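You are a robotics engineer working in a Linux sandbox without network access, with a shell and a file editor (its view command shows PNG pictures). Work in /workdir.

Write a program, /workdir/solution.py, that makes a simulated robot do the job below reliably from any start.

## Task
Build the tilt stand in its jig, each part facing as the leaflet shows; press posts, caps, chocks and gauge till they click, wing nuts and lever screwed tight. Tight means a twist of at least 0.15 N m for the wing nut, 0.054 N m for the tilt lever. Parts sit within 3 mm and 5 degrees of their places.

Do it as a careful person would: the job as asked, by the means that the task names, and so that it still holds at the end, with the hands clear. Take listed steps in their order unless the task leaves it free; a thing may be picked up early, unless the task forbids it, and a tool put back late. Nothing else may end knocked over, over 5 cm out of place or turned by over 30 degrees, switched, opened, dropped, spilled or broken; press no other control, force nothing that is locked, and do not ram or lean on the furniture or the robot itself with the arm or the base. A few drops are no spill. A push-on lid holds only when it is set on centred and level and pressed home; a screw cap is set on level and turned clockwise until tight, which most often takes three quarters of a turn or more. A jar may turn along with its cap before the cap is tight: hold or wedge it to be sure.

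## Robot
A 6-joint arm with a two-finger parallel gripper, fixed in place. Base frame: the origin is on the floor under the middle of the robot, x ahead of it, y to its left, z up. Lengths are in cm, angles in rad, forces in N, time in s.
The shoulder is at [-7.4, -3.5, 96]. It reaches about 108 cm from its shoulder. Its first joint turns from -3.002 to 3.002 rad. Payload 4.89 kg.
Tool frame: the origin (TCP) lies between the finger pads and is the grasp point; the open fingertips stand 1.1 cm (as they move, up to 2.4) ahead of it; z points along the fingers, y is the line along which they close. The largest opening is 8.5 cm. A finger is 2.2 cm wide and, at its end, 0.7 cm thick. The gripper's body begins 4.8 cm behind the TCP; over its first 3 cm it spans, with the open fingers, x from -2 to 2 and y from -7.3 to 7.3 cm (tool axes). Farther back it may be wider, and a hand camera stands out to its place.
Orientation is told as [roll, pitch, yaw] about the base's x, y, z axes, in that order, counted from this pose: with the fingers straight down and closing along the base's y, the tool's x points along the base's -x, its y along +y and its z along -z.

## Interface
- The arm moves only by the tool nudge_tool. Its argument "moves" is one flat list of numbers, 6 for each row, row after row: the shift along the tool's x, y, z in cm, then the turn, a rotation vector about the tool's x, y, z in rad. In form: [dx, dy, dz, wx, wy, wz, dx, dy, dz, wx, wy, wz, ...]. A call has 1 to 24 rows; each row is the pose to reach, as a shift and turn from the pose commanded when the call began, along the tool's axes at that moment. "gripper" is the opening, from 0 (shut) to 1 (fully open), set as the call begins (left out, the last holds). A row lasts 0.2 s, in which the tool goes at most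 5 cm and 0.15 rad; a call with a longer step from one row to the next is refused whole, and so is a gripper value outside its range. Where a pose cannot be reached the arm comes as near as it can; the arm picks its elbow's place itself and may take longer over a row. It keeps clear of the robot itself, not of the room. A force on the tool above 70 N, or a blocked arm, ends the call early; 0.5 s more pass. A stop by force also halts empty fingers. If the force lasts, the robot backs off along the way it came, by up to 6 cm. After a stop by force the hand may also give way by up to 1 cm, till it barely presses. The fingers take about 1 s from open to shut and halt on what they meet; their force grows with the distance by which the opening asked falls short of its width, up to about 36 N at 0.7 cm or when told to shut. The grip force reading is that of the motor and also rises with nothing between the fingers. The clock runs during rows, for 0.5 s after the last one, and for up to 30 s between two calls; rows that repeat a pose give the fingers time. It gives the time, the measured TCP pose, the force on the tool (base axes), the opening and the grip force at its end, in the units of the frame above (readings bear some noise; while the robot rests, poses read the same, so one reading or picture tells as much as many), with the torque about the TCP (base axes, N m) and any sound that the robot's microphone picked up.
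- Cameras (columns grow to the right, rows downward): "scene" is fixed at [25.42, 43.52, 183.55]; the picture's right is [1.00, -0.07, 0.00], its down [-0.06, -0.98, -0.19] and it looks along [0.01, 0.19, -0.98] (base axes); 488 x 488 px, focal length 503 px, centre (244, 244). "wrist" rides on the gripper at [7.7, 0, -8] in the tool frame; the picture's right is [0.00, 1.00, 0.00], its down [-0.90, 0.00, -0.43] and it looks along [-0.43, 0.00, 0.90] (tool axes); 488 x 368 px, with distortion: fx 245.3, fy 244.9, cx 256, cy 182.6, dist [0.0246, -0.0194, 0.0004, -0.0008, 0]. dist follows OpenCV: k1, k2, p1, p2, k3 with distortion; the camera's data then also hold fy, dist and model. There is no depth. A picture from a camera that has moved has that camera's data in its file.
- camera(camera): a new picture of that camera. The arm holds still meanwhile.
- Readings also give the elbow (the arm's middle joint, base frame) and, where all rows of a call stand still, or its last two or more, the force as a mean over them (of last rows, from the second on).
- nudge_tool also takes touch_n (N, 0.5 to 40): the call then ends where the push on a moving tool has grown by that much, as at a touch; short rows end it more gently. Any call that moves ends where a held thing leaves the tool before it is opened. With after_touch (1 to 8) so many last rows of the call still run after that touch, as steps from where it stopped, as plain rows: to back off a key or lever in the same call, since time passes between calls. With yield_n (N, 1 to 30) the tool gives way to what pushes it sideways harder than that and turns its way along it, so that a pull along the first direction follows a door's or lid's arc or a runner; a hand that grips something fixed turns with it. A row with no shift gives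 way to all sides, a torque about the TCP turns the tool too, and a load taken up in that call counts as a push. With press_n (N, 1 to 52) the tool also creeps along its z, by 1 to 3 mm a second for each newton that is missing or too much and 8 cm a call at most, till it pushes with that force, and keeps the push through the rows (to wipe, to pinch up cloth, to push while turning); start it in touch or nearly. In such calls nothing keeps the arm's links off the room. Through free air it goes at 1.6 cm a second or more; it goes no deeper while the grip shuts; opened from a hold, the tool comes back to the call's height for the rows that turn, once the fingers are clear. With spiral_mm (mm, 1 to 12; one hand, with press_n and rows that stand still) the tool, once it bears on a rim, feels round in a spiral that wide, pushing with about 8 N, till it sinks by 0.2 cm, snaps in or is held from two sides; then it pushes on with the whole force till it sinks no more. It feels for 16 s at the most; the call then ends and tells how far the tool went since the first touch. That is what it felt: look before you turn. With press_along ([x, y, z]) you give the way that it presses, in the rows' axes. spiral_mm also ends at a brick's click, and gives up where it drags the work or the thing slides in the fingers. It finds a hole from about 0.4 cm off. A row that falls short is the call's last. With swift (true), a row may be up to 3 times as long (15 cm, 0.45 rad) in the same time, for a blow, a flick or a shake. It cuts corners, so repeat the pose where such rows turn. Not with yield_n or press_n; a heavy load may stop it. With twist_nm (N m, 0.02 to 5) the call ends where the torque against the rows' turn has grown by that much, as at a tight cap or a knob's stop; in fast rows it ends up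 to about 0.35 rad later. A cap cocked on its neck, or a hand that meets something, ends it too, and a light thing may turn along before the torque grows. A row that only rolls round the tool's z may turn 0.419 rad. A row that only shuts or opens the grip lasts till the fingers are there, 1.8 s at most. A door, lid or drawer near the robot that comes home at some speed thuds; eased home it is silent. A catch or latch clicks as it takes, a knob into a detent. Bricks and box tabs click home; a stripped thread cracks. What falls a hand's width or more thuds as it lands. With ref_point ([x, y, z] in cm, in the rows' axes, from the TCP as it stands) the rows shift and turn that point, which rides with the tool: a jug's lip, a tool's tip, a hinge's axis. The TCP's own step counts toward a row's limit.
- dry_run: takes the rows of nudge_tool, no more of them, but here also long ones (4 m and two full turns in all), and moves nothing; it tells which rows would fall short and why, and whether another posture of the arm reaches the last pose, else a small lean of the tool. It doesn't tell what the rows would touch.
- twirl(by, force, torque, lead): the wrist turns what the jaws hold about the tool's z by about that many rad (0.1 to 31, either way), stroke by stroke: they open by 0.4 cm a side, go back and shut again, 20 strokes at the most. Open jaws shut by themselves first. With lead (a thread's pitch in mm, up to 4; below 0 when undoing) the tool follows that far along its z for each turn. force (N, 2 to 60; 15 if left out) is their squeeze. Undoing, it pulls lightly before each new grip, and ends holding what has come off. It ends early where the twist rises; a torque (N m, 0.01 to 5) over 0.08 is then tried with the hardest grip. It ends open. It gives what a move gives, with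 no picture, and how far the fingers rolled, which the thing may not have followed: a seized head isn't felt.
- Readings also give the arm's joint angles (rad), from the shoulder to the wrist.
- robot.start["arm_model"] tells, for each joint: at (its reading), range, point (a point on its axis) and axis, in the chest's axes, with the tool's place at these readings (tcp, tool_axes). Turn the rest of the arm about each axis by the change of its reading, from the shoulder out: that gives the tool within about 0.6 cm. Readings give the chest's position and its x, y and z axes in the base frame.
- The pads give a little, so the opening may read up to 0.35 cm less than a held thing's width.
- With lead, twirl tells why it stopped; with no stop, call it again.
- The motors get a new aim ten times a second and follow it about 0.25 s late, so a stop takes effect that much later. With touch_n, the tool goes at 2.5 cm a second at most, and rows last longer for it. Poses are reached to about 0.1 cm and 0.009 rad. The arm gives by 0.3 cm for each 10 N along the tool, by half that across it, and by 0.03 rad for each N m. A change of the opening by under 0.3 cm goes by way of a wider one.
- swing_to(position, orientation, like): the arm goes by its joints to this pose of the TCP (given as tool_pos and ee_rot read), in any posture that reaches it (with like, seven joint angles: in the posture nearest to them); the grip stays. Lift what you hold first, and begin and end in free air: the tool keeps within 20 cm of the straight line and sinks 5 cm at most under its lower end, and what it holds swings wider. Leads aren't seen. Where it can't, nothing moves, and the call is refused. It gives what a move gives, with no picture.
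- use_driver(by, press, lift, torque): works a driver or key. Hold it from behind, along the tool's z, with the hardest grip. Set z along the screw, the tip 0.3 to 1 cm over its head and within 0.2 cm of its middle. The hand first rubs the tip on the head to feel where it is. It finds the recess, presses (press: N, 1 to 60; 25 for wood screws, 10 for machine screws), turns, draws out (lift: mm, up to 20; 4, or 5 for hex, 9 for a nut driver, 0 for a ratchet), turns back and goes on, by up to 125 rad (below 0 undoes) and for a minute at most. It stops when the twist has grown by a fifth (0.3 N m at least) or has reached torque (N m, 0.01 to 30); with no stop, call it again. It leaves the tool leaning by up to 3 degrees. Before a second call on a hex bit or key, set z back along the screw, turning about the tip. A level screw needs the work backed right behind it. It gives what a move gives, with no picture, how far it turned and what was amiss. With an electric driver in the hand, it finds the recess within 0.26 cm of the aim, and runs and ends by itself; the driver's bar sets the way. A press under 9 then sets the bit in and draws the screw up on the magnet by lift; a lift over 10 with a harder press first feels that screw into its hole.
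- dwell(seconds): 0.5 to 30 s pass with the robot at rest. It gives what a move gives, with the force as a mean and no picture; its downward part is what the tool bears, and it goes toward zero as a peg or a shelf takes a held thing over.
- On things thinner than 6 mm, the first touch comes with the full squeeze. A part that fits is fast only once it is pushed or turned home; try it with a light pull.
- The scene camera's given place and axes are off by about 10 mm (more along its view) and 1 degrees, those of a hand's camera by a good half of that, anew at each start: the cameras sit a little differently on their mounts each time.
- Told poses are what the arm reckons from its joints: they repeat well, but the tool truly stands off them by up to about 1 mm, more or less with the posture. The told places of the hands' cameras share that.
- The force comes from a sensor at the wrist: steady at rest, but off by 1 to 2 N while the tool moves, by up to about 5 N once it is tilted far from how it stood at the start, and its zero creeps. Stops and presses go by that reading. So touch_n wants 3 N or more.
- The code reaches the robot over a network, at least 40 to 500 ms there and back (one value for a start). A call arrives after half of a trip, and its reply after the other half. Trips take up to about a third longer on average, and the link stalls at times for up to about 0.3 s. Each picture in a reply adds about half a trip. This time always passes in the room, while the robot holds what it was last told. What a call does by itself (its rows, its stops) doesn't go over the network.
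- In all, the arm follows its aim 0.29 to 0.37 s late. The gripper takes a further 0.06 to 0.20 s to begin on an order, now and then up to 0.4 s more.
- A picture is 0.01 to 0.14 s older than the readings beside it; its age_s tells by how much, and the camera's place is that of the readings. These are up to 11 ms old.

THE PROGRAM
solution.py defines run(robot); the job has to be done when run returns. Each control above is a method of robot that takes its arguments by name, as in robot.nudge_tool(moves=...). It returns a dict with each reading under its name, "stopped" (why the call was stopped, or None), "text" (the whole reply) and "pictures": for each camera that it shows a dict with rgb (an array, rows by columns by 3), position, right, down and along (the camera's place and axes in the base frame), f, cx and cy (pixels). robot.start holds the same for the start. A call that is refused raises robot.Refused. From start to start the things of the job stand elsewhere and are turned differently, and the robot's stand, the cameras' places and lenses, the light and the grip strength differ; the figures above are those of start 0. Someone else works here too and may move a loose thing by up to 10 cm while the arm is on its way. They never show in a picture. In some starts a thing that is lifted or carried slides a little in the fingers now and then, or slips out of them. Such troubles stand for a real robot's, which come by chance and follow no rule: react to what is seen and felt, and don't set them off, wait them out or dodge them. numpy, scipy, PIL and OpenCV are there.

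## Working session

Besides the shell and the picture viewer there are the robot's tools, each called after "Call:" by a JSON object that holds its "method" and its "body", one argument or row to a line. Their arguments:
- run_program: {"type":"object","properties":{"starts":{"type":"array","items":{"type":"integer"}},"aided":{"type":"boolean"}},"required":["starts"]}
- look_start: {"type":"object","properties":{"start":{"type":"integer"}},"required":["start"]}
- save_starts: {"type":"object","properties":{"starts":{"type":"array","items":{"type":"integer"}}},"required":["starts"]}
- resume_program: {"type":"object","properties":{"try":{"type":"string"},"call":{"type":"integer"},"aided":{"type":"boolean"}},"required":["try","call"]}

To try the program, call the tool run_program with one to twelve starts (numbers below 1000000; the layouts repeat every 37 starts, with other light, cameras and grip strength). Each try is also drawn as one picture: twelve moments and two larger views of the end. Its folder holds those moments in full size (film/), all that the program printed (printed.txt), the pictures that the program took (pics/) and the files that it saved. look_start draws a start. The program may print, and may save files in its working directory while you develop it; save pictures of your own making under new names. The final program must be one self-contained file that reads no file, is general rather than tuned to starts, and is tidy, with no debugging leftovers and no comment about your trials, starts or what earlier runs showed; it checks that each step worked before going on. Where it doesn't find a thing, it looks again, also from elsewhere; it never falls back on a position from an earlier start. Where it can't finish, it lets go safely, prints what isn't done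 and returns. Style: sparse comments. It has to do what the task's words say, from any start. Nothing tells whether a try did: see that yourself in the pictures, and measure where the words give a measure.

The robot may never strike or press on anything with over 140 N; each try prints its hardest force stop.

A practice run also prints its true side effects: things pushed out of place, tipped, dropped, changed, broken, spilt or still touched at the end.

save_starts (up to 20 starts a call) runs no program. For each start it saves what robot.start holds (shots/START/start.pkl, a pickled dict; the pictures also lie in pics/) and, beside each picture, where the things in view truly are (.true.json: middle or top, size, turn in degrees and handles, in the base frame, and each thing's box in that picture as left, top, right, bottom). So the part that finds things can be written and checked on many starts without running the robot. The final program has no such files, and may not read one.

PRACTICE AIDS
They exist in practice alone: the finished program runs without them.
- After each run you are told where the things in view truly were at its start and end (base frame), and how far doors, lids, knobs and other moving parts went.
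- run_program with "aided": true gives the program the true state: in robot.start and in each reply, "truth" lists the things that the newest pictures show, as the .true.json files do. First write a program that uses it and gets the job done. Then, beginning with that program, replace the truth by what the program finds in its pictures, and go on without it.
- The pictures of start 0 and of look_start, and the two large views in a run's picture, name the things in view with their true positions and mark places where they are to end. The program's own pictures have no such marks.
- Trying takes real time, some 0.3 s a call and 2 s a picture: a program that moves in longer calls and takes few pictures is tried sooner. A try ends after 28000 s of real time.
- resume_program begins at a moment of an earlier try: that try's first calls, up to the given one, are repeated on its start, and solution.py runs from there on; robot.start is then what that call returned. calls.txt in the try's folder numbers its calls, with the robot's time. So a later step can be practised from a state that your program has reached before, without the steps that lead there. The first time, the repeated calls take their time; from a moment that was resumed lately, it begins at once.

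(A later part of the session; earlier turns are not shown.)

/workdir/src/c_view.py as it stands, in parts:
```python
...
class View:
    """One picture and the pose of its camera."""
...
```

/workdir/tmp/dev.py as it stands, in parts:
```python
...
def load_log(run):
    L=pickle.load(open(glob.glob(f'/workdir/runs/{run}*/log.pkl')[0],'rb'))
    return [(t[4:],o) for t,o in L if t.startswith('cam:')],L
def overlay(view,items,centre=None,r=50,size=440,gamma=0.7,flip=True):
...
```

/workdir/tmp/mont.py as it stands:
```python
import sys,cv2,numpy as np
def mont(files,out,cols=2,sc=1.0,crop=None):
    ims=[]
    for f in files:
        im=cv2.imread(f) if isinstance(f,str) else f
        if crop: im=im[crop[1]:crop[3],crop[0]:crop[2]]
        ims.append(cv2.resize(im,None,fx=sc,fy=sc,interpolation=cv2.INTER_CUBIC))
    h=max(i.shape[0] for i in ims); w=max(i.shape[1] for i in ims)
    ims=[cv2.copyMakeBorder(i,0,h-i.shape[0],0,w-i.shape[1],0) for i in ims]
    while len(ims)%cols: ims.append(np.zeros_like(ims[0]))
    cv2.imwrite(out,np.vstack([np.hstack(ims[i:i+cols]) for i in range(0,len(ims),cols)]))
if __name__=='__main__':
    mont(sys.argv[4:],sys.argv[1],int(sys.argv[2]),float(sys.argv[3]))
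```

```bash
cd /workdir && cat src/d_arm.py src/x_dev.py src/y_data.py tmp/dev.py
```

```text
# ---------------------------------------------------------------- arm

class Kinematics:
    """Closed-form inverse kinematics for the elbow-up posture, sized from the robot's own arm model."""

    def __init__(self, start):
        model = start['arm_model']
        point = np.array(model['point']) + start['chest position']
        axis = np.array(model['axis'])
        tcp = np.array(model['tcp']) + start['chest position']
        side = axis[1]
        flat = point - np.outer(point @ side, side)
        wrist = point[5] + axis[5] * ((point[6] - point[5]) @ axis[5])
        self.origin = np.r_[point[0, :2], point[1, 2]]
        self.upper, self.fore = norm(flat[3] - flat[1]), norm(flat[4] - flat[3])
        self.link = abs((wrist - point[4]) @ axis[5])
        self.offset = (wrist - self.origin) @ side
        self.hand = norm(tcp - wrist)
        self.limits = np.array(model['range'])[[0, 1, 3, 4, 5, 6]]

    def frame(self, p, z):
        """Joints 1 to 5 for a tool at p pointing along z, the tool's axes at zero roll, and the reach to spare."""
        w = p - self.hand * z - self.origin
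        q1 = np.arctan2(w[1], w[0]) - np.arcsin(min(1.0, self.offset / max(norm(w[:2]), 1e-6)))
        out, side = np.array([np.cos(q1), np.sin(q1), 0]), np.array([-np.sin(q1), np.cos(q1), 0])
        link = unit(np.cross(z, side))
        r, h = (w - self.link * link) @ out, (w - self.link * link)[2]
        a, b = self.upper, self.fore
        q3 = np.arccos(np.clip((r * r + h * h - a * a - b * b) / (2 * a * b), -1, 1))
        q2 = np.arctan2(r, h) - np.arctan2(b * np.sin(q3), a + b * np.cos(q3))
        q4 = q2 + q3 + np.arctan2(link[2], link @ out)
        q5 = np.arccos(np.clip(z @ side, -1, 1))
        return np.array([q1, q2, q3, q4, q5]), np.c_[-link, np.cross(link, z), z], a + b - np.hypot(r, h)

    def solve(self, T):
        q, R, spare = self.frame(T[:3, 3], T[:3, 2])
        return np.r_[q, np.arctan2(T[:3, 0] @ R[:, 1], T[:3, 0] @ R[:, 0])], spare

    def roll(self, T):
        return self.solve(T)[0][5]

    def with_roll(self, p, z, roll):
        return pose(p, self.frame(p, z)[1] @ rz(roll))

    def reaches(self, T, spare=1.0, margin=0.06):
        q, left = self.solve(T)
        others = [0, 1, 3, 4, 5]
        within = (q > self.limits[:, 0] + margin) & (q < self.limits[:, 1] - margin)
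        return left > spare and within[others].all() and q[2] < 2.6 and 0.45 < q[4] < PI - 0.45


class Arm:
    """The robot's controls in terms of poses."""

    def __init__(self, robot):
        self.robot = robot
        self.kin = Kinematics(robot.start)
        self.heard = ''
        self.note(robot.start)
        self.aim = self.T
        self.jaw = self.opening

    def note(self, reply):
        self.reply = reply
        self.T = pose(reply['tool_pos'], Rotation.from_euler('xyz', reply['ee_rot']).as_matrix() @ DOWN)
        self.force, self.torque = np.array(reply['force'], float), np.array(reply['torque'], float)
        self.opening = reply['opening']
        self.stopped = reply['stopped']
        self.short = 'out of reach' in reply['text']
        return reply

    def rows(self, poses, jaw=None, **options):
        back = inv(self.aim)
        moves = [float(x) for T in poses for x in untwist(back @ T)]
        if jaw is not None:
            self.jaw = jaw
            options['gripper'] = float(np.clip(jaw / 8.5, 0, 1))
        self.note(self.robot.nudge_tool(moves=moves, **options))
        self.aim = self.T if self.stopped or self.short or 'press_n' in options or 'yield_n' in options else poses[-1]

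    def path(self, start, goal, step=4.0, turn=0.13):
        """A straight line on which the last joint turns evenly, so that it never runs into its stop."""
        r0, r1 = self.kin.roll(start), self.kin.roll(goal)
        lean = rotvec(turn_to(start[:3, 2], goal[:3, 2]))
        count = max(1, int(np.ceil(norm(goal[:3, 3] - start[:3, 3]) / step)))
        while True:
            poses = [self.kin.with_roll(start[:3, 3] * (1 - t) + goal[:3, 3] * t, rot(lean * t) @ start[:3, 2], r0 + (r1 - r0) * t)
                     for t in np.arange(1, count + 1) / count]
            widest = max(norm(rotvec(inv(a) @ b)) for a, b in zip([start] + poses, poses))
            if widest <= turn:
                return poses
            count = max(count + 1, int(count * widest / turn))

    def move(self, *goals, step=4.0, hold=0, jaw=None, fast=False, **options):
        poses, start = [], self.aim
        for goal in goals:
            poses += self.path(start, goal, 8.0, 0.32) if fast else self.path(start, goal, step)
            start = goal
        if fast:
            options['swift'] = True
        poses += [start] * hold
        for i in range(0, len(poses), 24):
            self.rows(poses[i:i + 24], jaw, **options)
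            if self.stopped or self.short:
                return False
        return True

    def wait(self, seconds=0.5):
        self.note(self.robot.dwell(seconds=seconds))

    def picture(self, camera='wrist'):
        return self.robot.camera(camera=camera)['pictures'][camera]


import pickle
LOG=[]
class Spy:
    def __init__(s,r): s.r=r; s.start=r.start; s.Refused=r.Refused; s.last=r.start; LOG.append(('start',r.start)); s.tag=''; s.n=0
    def __getattr__(s,name):
        def f(**kw):
            o=getattr(s.r,name)(**kw); s.n+=1
            if name=='camera': LOG.append(('cam:'+s.tag,dict(o,_last=s.last,_n=s.n)))
            else:
                LOG.append((name,dict(o,_kw=kw,_n=s.n)))
                if 'tool_pos' in o: s.last=o
            return o
        return f
def save_log(): pickle.dump(LOG,open('log.pkl','wb'))
def jig_from_truth(T):
    b=[t for t in T if t['name']=='stand base']
    if b: return pose(np.r_[b[0]['centre'][:2],75.8],rz(np.radians(b[0]['yaw'])))
    ps=[t for t in T if t['name']=='rest post']; R=rz(np.radians(ps[0]['yaw']))
    p=min(ps,key=lambda t:(R.T@t['centre'])[0]); o=np.array(p['centre'])-R@[16,-9,0]; o[2]=75.8
    return pose(o,R)
def vpose(target,d,yaw,tilt):
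    R=rz(yaw)@rot([tilt,0,0])@rz(PI/2)@DOWN
    return pose(np.array(target)-R@(np.array([7.7,0,-8])+np.array([-0.431,0,0.902])*d),R)
np.set_printoptions(precision=3,suppress=True,linewidth=170)
import time
KNOWN=('clock','tool_pos','ee_rot','force','torque','opening','gripper_force','joint angles','elbow','joints allow','chest','mean force')
def brief(o,J=np.eye(4)):
    T=inv(J)@pose(o['tool_pos'],Rotation.from_euler('xyz',o['ee_rot']).as_matrix()@DOWN)
    ex=[l for l in o['text'].split('\n') if not l.startswith(KNOWN)]
    return f"t{o['clock']} p{T[:3,3].round(2)} q6 {o['joint angles'][6]} F{(J[:3,:3].T@o.get('mean force',o['force'])).round(1)} M{(J[:3,:3].T@o['torque']).round(3)} w{o['opening']} g{o['gripper_force']} {' | '.join(ex)}"
def run(robot):
    robot=Spy(robot); a=Arm(robot); t0=time.time(); print('wall',time.strftime('%X'))
    tr=robot.start['truth']; J=jig_from_truth(tr); ya=yaw_of(J)
    def lean(T,c):
        out=unit(np.r_[c[:2]-a.kin.origin[:2],0]); ax=np.cross(out,EZ)
        for l in np.arange(0,1.0,0.05):
            U=pose(c,rot(ax*l))@pose(-c)@T
            if a.kin.reaches(U,0.8): return U
    def look(tag,c,d,yaw,tilt,via=True):
        T=lean(vpose(c,d,yaw,tilt),c)
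        if T is None: print('skip',tag,c,yaw); return
        T[2,3]=max(T[2,3],85.2)
        if not a.move(T,hold=1,fast=True): print('stop',brief(a.reply))
        if norm((a.T-a.aim)[:3,3])>0.12: a.aim=a.T
        robot.tag=tag; a.picture()
    a.move(shifted(a.aim,[0,0,2]),jaw=8.5)
    for t,d,y,tl in (([0,1,0],42,0,-0.25),([22,0,0],30,0,0.1),([4,0,0],25,1.5,0.0),([-4,0,0],25,-1.5,0.3),([-24,8,0],30,-0.9,-0.2),([-26,-3,0],28,0.3,-0.45),([-4,-2,0],26,0,0.4)):
        look('survey',apply(J,t),d,ya+y,tl)
    robot.tag='scene'; o=robot.camera(camera='scene')
    things={(t['name'],tuple(t['centre'])):t for t in tr+o['truth']}
    rng=np.random.default_rng(int(abs(a.T[0,3])*1000)); seen=set()
    todo=[]
    for t in things.values():
        n=t['name'].split()[-1]
        if n in ('base','board','leaflet','post','washer'): continue
        if t['tilt']>0 or (n=='nut' and t['centre'][2]<75.5) or (n in('gauge','cap','nut','platform') and n not in seen): todo.append(t); seen.add(n)
    for t in sorted(todo,key=lambda t:apply(inv(J),t['centre'])[0]):
        n=t['name'].split()[-1]; c=np.array(t['centre']); az=np.arctan2(c[1],c[0]-6)-PI/2
        Y=[1.7,-0.3,-2.3] if n!='platform' else [-0.3,-1.5]
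        if a.kin.roll(a.aim)>0: Y=Y[::-1]
        for y in Y: look(json.dumps(t),c,{'platform':26,'upright':21,'lever':20}.get(n,18),az+y,0.25)
    print('done',time.strftime('%X'),time.time()-t0)
    save_log()
import json
import sys,pickle,glob,json,time
sys.path.insert(0,'/workdir/tmp')
from mont import mont
for f in sorted(glob.glob('/workdir/src/[a-w]_*.py')): exec(compile(open(f).read(),f,'exec'))
np.set_printoptions(precision=3,suppress=True,linewidth=170)
def load_log(run):
    L=pickle.load(open(glob.glob(f'/workdir/runs/{run}*/log.pkl')[0],'rb'))
    return [(t[4:],o) for t,o in L if t.startswith('cam:')],L
def overlay(view,items,centre=None,r=50,size=440,gamma=0.7,flip=True):
    if centre is None: x0,y0,w,h=0,0,view.w,view.h
    else:
        c=view.pixel(np.array(centre,float)); x0,y0,w,h=int(c[0])-r,int(c[1])-r,2*r,2*r
    k=size/w
    M=np.array([[k,0,-(x0-0.5)*k-0.5],[0,k,-(y0-0.5)*k-0.5]])
    im=cv2.warpAffine((255*(view.rgb[...,::-1]/255.)**gamma).astype(np.uint8),M,(size,int(h*k)),flags=cv2.INTER_CUBIC)
    for it in items:
        e=Edges(view,it[0],it[1],0,others=it[2] if len(it)>2 else ())
        for q,o in zip(e.uv,e.outline):
            q=M@np.r_[q,1]; cv2.circle(im,(int(q[0]*16),int(q[1]*16)),14,(0,255,0) if o else (255,255,0),-1,cv2.LINE_AA,4)
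    return im[::-1,::-1].copy() if flip else im
```

```bash
cd /workdir && cat tmp/mont.py && cat tmp/shapes0.py | head -80 && cat src/m_common.txt src/m1.txt && ls runs/011_start0 runs/011_start0/* | head -80
```

```text
import sys,cv2,numpy as np
def mont(files,out,cols=2,sc=1.0,crop=None):
    ims=[]
    for f in files:
        im=cv2.imread(f) if isinstance(f,str) else f
        if crop: im=im[crop[1]:crop[3],crop[0]:crop[2]]
        ims.append(cv2.resize(im,None,fx=sc,fy=sc,interpolation=cv2.INTER_CUBIC))
    h=max(i.shape[0] for i in ims); w=max(i.shape[1] for i in ims)
    ims=[cv2.copyMakeBorder(i,0,h-i.shape[0],0,w-i.shape[1],0) for i in ims]
    while len(ims)%cols: ims.append(np.zeros_like(ims[0]))
    cv2.imwrite(out,np.vstack([np.hstack(ims[i:i+cols]) for i in range(0,len(ims),cols)]))
if __name__=='__main__':
    mont(sys.argv[4:],sys.argv[1],int(sys.argv[2]),float(sys.argv[3]))
PAR=dict(
jig=dict(bx=34,by0=-13.5,by1=18.5,jx=11.55,jy=8.35,ix=10.75,iy=7.55,jh=0.7,x=10.7,y=7.5,h=1.0,ux=8.85,sy=5.15,py=-2.35,qx=4.6,qy=-5.2,sr=0.3,sh=3.0,pr=0.3,ph=1.9,qr=0.3,qh=1.9),
upright=dict(w=0.9,y0=-3.2,y1=6.4,f=0.6,tx=0.7,ty=1.75,th=5.6,sy=0.45,sh=4.7,ky=1.1,kr=0.27,kh=6.2,h0=-2.35,h1=5.15,hr=0.35),
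cap=dict(x=0.7,y=1.8,h=1.4,s=0.65,b=0.08),
chock=dict(x=0.8,y=1.75,s=0.7,h0=1.5,h1=1.7,v0=-0.55,v1=-0.1,vh=0.95),
gauge=dict(x=1.9,y=1.0,h=3.0,s=0.7,b=0.1),
nut=dict(r=0.7,h=1.0,t=0.2,a0=0.3,x1=1.6,z1=0.9,z2=1.5,x3=1.35,x4=0.95,z5=1.0,top=1.9,hr=0.3),
washer=dict(r=0.9,h=0.3,hr=0.35),
post=dict(r=0.65,h=5.4,s=5.1),
lever=dict(r0=0.6,h0=1.1,r1=0.35,k0=4.8,kr0=0.9,k1=5.3,kr=1.15,k2=6.2,kr3=0.9,h=6.8),
platform=dict(x=6.8,y0=-8.4,y1=5.2,z0=0.4,z1=0.8,hx=2.25,hy=4.6,hz=2.2,cx0=5.0,cx1=5.55,cy0=-3.3,cy1=-0.8,cz=1.4,gx=1.3,gy0=-7.5,gy1=-6.9,gz=1.4,ar=0.4,a0=-9.7,c0=7.4,c1=8.0,cr=0.7,u0=10.0,u1=11.5,uy=0.8,uz=0.8,sx=10.75,sr=0.3,sz=1.8),
)
def chamfered(x,y,z0,z1,b): return Solid([(sx*(x-i),sy*(y-j),z) for sx in(-1,1) for sy in (-1,1) for i,j,z in ((0,b,z0),(b,0,z0),(0,b,z1-b),(b,0,z1-b),(b,b,z1))])
def mk(name,**o):
    class p: pass
    p.__dict__
    d=dict(PAR[name]); d.update(o); p=type('p',(),d)
    if name=='jig':
        S=[box(p.bx,(p.by0,p.by1),(-1.8,0),'board'),box(p.x,p.y,(0,p.h),'base'),box(p.jx,(-p.jy,-p.iy),(0,p.jh),'rim'),box(p.jx,(p.iy,p.jy),(0,p.jh),'rim'),box((p.ix,p.jx),p.iy,(0,p.jh),'rim'),box((-p.jx,-p.ix),p.iy,(0,p.jh),'rim')]
        for s in (-1,1): S+=[rod(p.sr,(p.h,p.sh),(s*p.ux,p.sy),tag='pin'),rod(p.pr,(p.h,p.ph),(s*p.ux,p.py),tag='pin'),rod(p.qr,(p.h,p.qh),(s*p.qx,p.qy),tag='pin')]
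        return Shape(S,step=0.3)
    if name=='upright':
        S=[box(p.w,(p.y0,p.y1),(0,p.f)),box(p.tx,p.ty,(p.f,p.sh))]
        for s in (-1,1): S+=[box(p.tx,(s*p.sy,s*p.ty),(p.sh,p.th)),lathe([(p.kr,p.th),(p.kr,p.kh-0.2),(p.kr*0.6,p.kh)],(0,s*p.ky),outline_only=True)]
        return Shape(S,ring(p.hr,(0,p.h0),p.f)+ring(p.hr,(0,p.h1),p.f),step=0.1)
    if name=='cap': return Shape([box(p.x,p.y,(0,p.h))],step=0.1)
    if name=='gauge': return Shape([box(p.x,p.y,(0,p.h))],step=0.1)
    if name=='chock':
        return Shape([prism([(-p.y,0),(p.v0,0),(p.v0,p.vh),(-p.y,p.h0)],0,(-p.x,p.x)),box(p.x,(p.v0,p.v1),(0,p.vh)),prism([(p.y,0),(p.v1,0),(p.v1,p.vh),(p.y,p.h1)],0,(-p.x,p.x))],step=0.1)
    if name=='nut':
        return Shape([rod(p.r,(0,p.h))]+[prism([(s*x,z) for x,z in ((0.6,p.a0),(p.x1,p.z1),(p.x1,p.z2),(p.x3,p.top),(p.x4,p.top),(0.6,p.z5))],1,(-p.t,p.t)) for s in (-1,1)],ring(p.hr,(0,0),p.h),step=0.1)
    if name=='washer': return Shape([rod(p.r,(0,p.h))],ring(p.hr,(0,0),p.h),step=0.1)
    if name=='post': return Shape([rod(p.r,(0,p.h))],step=0.1)
    if name=='lever': return Shape([rod(p.r0,(0,p.h0)),rod(p.r1,(p.h0,p.k0)),lathe([(p.kr0,p.k0),(p.kr,p.k1),(p.kr,p.k2),(p.kr3,p.h)],outline_only=True)],step=0.1)
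    if name=='platform':
        return Shape([box(p.x,(p.y0,p.y1),(p.z0,p.z1)),box(p.hx,(p.hy,p.y1),(p.z1,p.hz)),box((p.cx0,p.cx1),(p.cy0,p.cy1),(p.z1,p.cz)),box((-p.cx1,-p.cx0),(p.cy0,p.cy1),(p.z1,p.cz)),
          box(p.gx,(p.gy0,p.gy1),(p.z1,p.gz)),rod(p.ar,(p.a0,p.u0),axis=0),rod(p.cr,(p.c0,p.c1),axis=0),rod(p.cr,(-p.c1,-p.c0),axis=0),box((p.u0,p.u1),p.uy,p.uz),rod(p.sr,(p.uz,p.sz),(p.sx,0))],step=0.15)
from scipy.spatial import cKDTree
def shape_jac(name,keys):
    s=mk(name); F=lambda s:np.c_[s.point,0.5*(s.n+s.m)]; out=[]
    for k in keys:
        t=mk(name,**{k:PAR[name][k]+0.003}); j=cKDTree(F(t)).query(F(s))[1]; d=t.point[j]-s.point
        d-=s.tangent*(d*s.tangent).sum(1,keepdims=True); d/=0.003; d[np.linalg.norm(d,axis=1)>3]=0; out.append(d)
    return s,np.array(out)
def fingers(view):
    g=view.rgb.astype(float).max(2); m=ndimage.binary_opening(g<55,iterations=1); m[:222]=0
    l,n=ndimage.label(ndimage.binary_closing(m,iterations=3,border_value=1)); m=np.isin(l,l[-1][l[-1]>0])
    view.free=~ndimage.binary_dilation(m,iterations=8)
def tool_of(o): return pose(o['tool_pos'],Rotation.from_euler('xyz',o['ee_rot']).as_matrix()@DOWN)
X0=pose([7.49,0,-7.53],np.c_[[0,1,0],[-0.9025,0,-0.4307],[-0.4307,0,0.9025]])
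def views13():
    V=[]
    for run in ('006','007','004'):
        C,L=load_log(run)
        for t,o in C:
            if t in('leaf','jaw'): continue
            v=View(o['pictures']['wrist']); fingers(v); v.tag=t; v.f=v.f*0.996
            v.told=shifted(v.told,[-0.012,0.059,-0.046]); v.mount=twist(np.array([-0.289,-0.126,-1.816,0.005,-0.003,-0.002])); V.append(v)
    return V
def fit_shape(name,T,V,fixed=(),maxd=26,reaches=(4,3,2.5,2,2,1.5,1.5,1.5,1.5),others=()):
    s=mk(name); c=apply(T,s.centre)
    V=[v for v in V if norm(v.T[:3,3]-c)<maxd and v.sees(v.pixel(c),15) and apply(inv(v.T),c)[2]>5]
    keys=[k for k in PAR[name] if k not in fixed]; D0=[np.zeros(3) for v in V]
    for it,reach in enumerate(reaches):
        ks=keys if it>1 else []
        s,D=shape_jac(name,ks); n=len(V)*3+6+len(ks); H=np.zeros((n,n)); g=np.zeros(n); rr=[]
        for i,v in enumerate(V):
            e=Edges(v,s,T@pose(D0[i]),reach,others=others)
            if not len(e.idx): continue
            A=np.zeros((len(e.idx),n)); B=e.by_object(s.centre); A[:,3*i:3*i+3]=B[:,:3]; A[:,3*len(V):3*len(V)+6]=B
            if ks: A[:,-len(ks):]=np.einsum('kni,ni->nk',D[:,e.idx],B[:,:3])
            w=e.pull(reach/3); H+=A.T@(A*w[:,None]); g+=A.T@(w*e.offset); rr.append(np.median(abs(e.offset)))
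        pr=np.r_[np.full(3*len(V),300),[1,1,1,3e3,3e3,1],[30]*len(ks)]; g[:3*len(V)]-=300*np.ravel(D0)
        x=np.linalg.solve(H+np.diag(pr),g)
        for i in range(len(V)): D0[i]=D0[i]+x[3*i:3*i+3]
        T=T@pose(s.centre)@twist(x[3*len(V):3*len(V)+6])@pose(-s.centre)
        for k,d in zip(ks,x[len(x)-len(ks):]): PAR[name][k]+=d
    print(name,len(V),np.round(np.median(rr),2),T[:3,3],np.degrees([yaw_of(T),tilt_of(T)]),{k:round(float(v),2) for k,v in PAR[name].items()})
    s=mk(name); o=np.argsort([norm(v.T[:3,3]-c) for v in V])
    return [overlay(V[i],[(s,T@pose(D0[i]))],c,int(s.radius*250/norm(V[i].T[:3,3]-c)*1.1)+2) for i in o]
def run(robot):
    robot=Spy(robot); a=Arm(robot); t0=time.time()
    J=pose([34,66.5,75.8]); Ji=inv(J)
    def P(x,y,tip,w,yaw): return J@pose([x,y,tip+reach_of_tips(w)],rz(yaw)@DOWN)
    def say(s=''): print(robot.n,s,brief(a.reply,J),f'[{time.time()-t0:.0f}]')
    def up(z=14): a.move(shifted(a.aim,[0,0,max(0,75.8+z-a.aim[2,3])]))
    def to(T,d=1.5,**k):
        z=max(T[2,3]+d,88)
        a.move(shifted(a.aim,[0,0,max(0,z-a.aim[2,3])]),shifted(T,[0,0,z-T[2,3]]),shifted(T,[0,0,d]),hold=1,**k)
    def truth(*names):
        o=robot.camera(camera='wrist')
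        for t in o['truth']:
            if t['name'].split()[-1] in names: print('    ',t['name'],apply(Ji,t['centre']).round(2),t['yaw'],t['tilt'])
    def pick(T,w,pre=1.5):
        to(T,2.5,jaw=w+pre); a.move(T,step=1,hold=1); a.move(a.aim,jaw=0); say('grip'); up(); say('lifted')
    def down(d,f=4,**k): a.move(shifted(a.aim,[0,0,-d]),step=0.15,touch_n=f,**k); say('down')
    def press(f,n=6,**k): a.rows([a.aim]*n,press_n=f,**k); say(f'press{f}')
    def release(w): a.move(a.aim,jaw=w); up()
    def pc(name,c,yaw): 
        R=rz(np.radians(yaw)); return np.array(c)-R@SHAPES[name].centre-J[:3,3]
    try:
        ax=a.T[:3,3].copy(); ax[:2]=apply(J,[8.85,5.2,0])[:2]
        def W(z,q): return a.kin.with_roll(np.r_[ax[:2],z],-EZ,q)
        z=a.T[2,3]
        for k in range(9):
            a.rows([W(z,2.9),W(z+1.2,2.9)]+[W(z+1.2,q) for q in np.linspace(2.9,-2.9,16)[1:]]+[W(z,-2.9)]*2,jaw=2.4)
            a.rows([a.aim],jaw=0); say('regrip')
            a.rows([W(z-0.12*(i+1)/20,q) for i,q in enumerate(np.linspace(-2.9,2.9,21)[1:])],twist_nm=0.1); say('turn')
            z-=0.125
            if k%2 or a.stopped: truth('nut')
            if a.stopped: break
        a.wait(0.5); say('rest')
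        for k in range(4):
            if a.kin.roll(a.aim)>2.8: break
            a.rows([a.aim@pose(R=rz(0.03*i)) for i in (1,2,3,3,3)]); say('tighten')
            if abs(a.torque[2])>0.25: break
        truth('nut'); release(2.4)
        for x,sx in ((16,1),(21,-1)):
            pick(P(x,-9,3.6,1.3,PI/2),1.3)
            to(P(sx*4.53,-5.2,2.1+3.6,1.3,PI/2),0); say('hover'); truth('post')
            down(1.6)
            if a.T[2,3]-75.8-reach_of_tips(1.3)-3.6>1.55: press(10,spiral_mm=3)
            for f in ((10,20,30) if sx>0 else (30,)): press(f,5)
            truth('post'); release(2.6)
        pick(P(20.5,10.6+4.9,1.4+0.95,0.6,0),0.6); truth('platform'); a.wait(1); say('hold')
        to(P(0,4.9,5.8+1.6+0.95,0.6,0),0); say('hover'); truth('platform')
        down(1.8); truth('platform'); a.move(a.aim,jaw=2.0); say('open'); up(); truth('platform')
    finally: save_log()
runs/011_start0/calls.txt
runs/011_start0/film.png
runs/011_start0/log.pkl
runs/011_start0/printed.txt
runs/011_start0/solution.py

runs/011_start0:
calls.txt
film
film.png
log.pkl
pics
printed.txt
solution.py

runs/011_start0/film:
00_0s.png
01_5s.png
02_10s.png
03_16s.png
04_22s.png
05_29s.png
06_34s.png
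07_40s.png
08_46s.png
09_60s.png
10_66s.png
11_71s.png

runs/011_start0/pics:
000_scene.json
000_scene.png
000_wrist.json
000_wrist.png
003_wrist.json
003_wrist.png
006_wrist.json
006_wrist.png
008_wrist.json
008_wrist.png
011_wrist.json
011_wrist.png
013_wrist.json
013_wrist.png
015_wrist.json
015_wrist.png
018_wrist.json
018_wrist.png
019_scene.json
019_scene.png
021_wrist.json
021_wrist.png
024_wrist.json
024_wrist.png
026_wrist.json
026_wrist.png
028_wrist.json
028_wrist.png
031_wrist.json
031_wrist.png
033_wrist.json
033_wrist.png
036_wrist.json
036_wrist.png
038_wrist.json
038_wrist.png
041_wrist.json
041_wrist.png
043_wrist.json
043_wrist.png
045_wrist.json
045_wrist.png
048_wrist.json
048_wrist.png
050_wrist.json
050_wrist.png
052_wrist.json
052_wrist.png
055_wrist.json
055_wrist.png
```

View /workdir/start0/pics/000_scene.png

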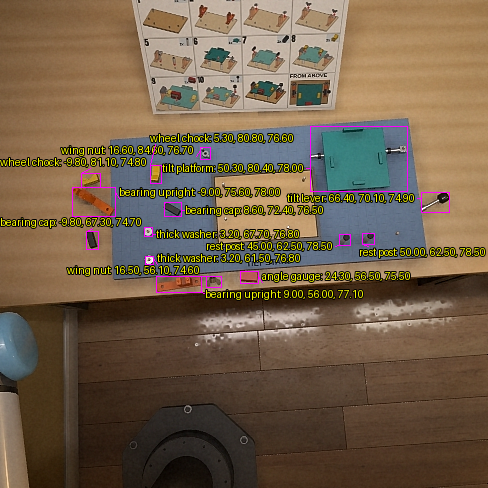

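```bash
cd /workdir && cat > tmp/t.py <<'E'
exec(open('/workdir/tmp/dev.py').read())
for r in ('0','15'):
    C,L=load_log('011_start'+r)
    ims=[o['pictures']['wrist']['rgb'][::-1,::-1,::-1] for t,o in C if t=='survey']+[o['pictures']['scene']['rgb'][...,::-1] for t,o in C if t=='scene']
    mont([np.ascontiguousarray(i) for i in ims],f'tmp/s{r}.png',4,1.0)
E
python3 tmp/t.py
```

```text
(no output)
```

View /workdir/tmp/s0.png

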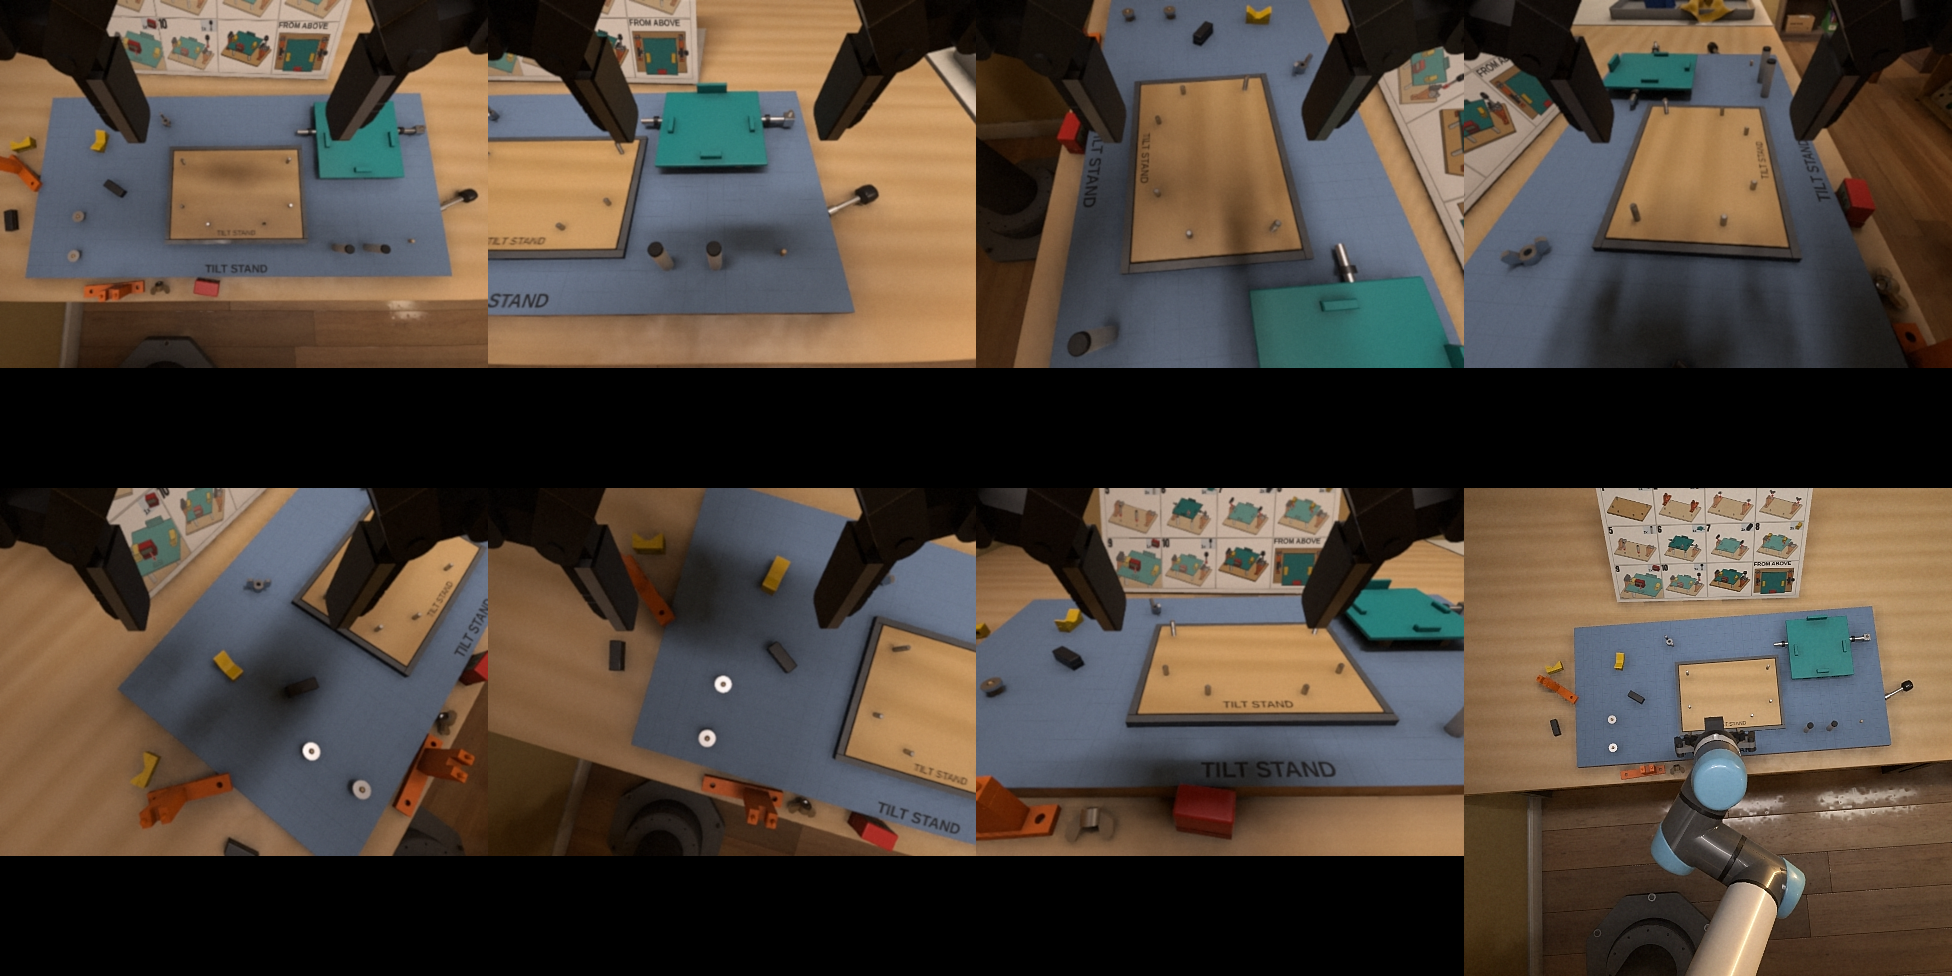

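View /workdir/tmp/s15.png

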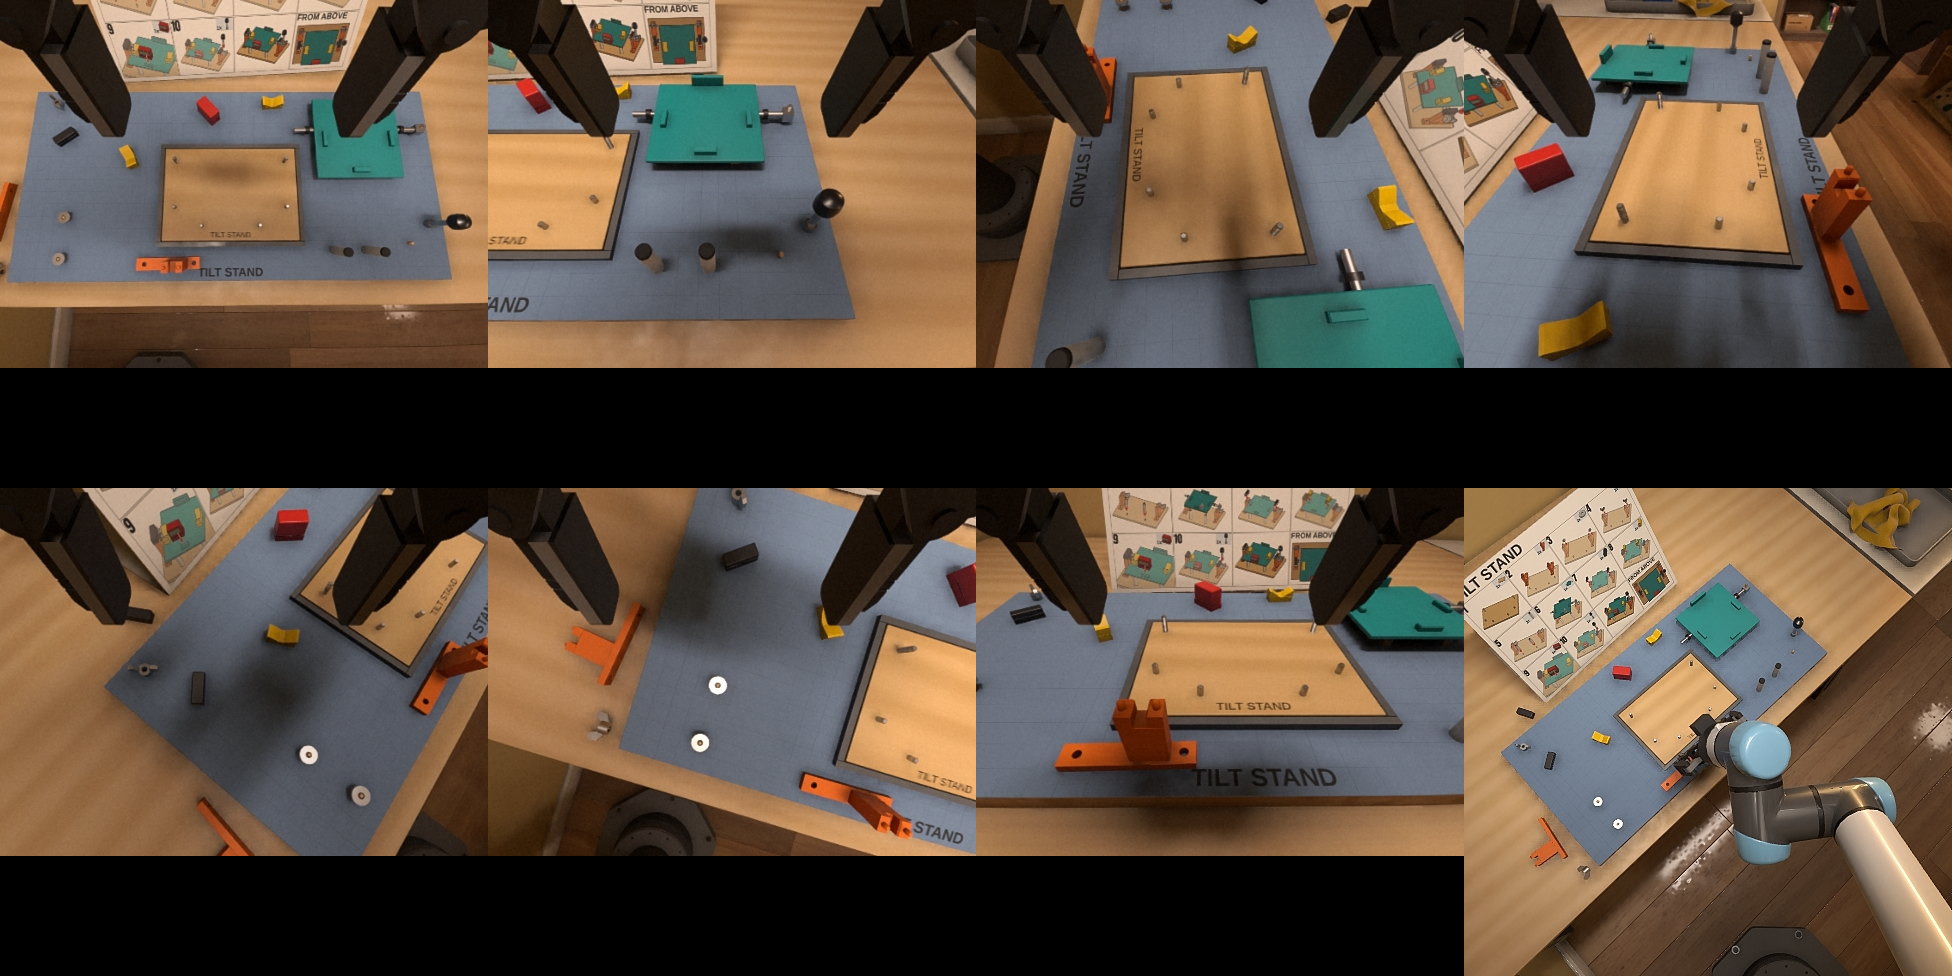

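```bash
cd /workdir && cat > tmp/t.py <<'E'
exec(open('/workdir/tmp/dev.py').read())
ims={}
for r in ('0','10','15','16','33','34'):
    C,L=load_log('011_start'+r)
    for t,o in C:
        if t[0]!='{': continue
        t=json.loads(t); v=View(o['pictures']['wrist']); n=t['name'].split()[-1]
        if n in('platform','upright','lever'): continue
        im=overlay(v,[],t['centre'],48,220)
        cv2.putText(im,f"{r} {n} {t['tilt']}",(2,14),0,0.5,(255,255,255),1)
        ims.setdefault(n,[]).append(im)
print({k:len(v) for k,v in ims.items()})
mont(ims['nut'],'tmp/a.png',9); mont(ims['cap']+ims['chock']+ims['gauge'],'tmp/b.png',9)
print(t)
E
python3 tmp/t.py
```

```text
{'chock': 8, 'cap': 21, 'nut': 26, 'gauge': 18}
{'name': 'tilt platform', 'centre': [81.8, 17.7, 78.0], 'size': [21.2, 13.6, 3.0], 'yaw': -45.0, 'tilt': 0, 'foot_top_z': [76.5, 79.5]}
```

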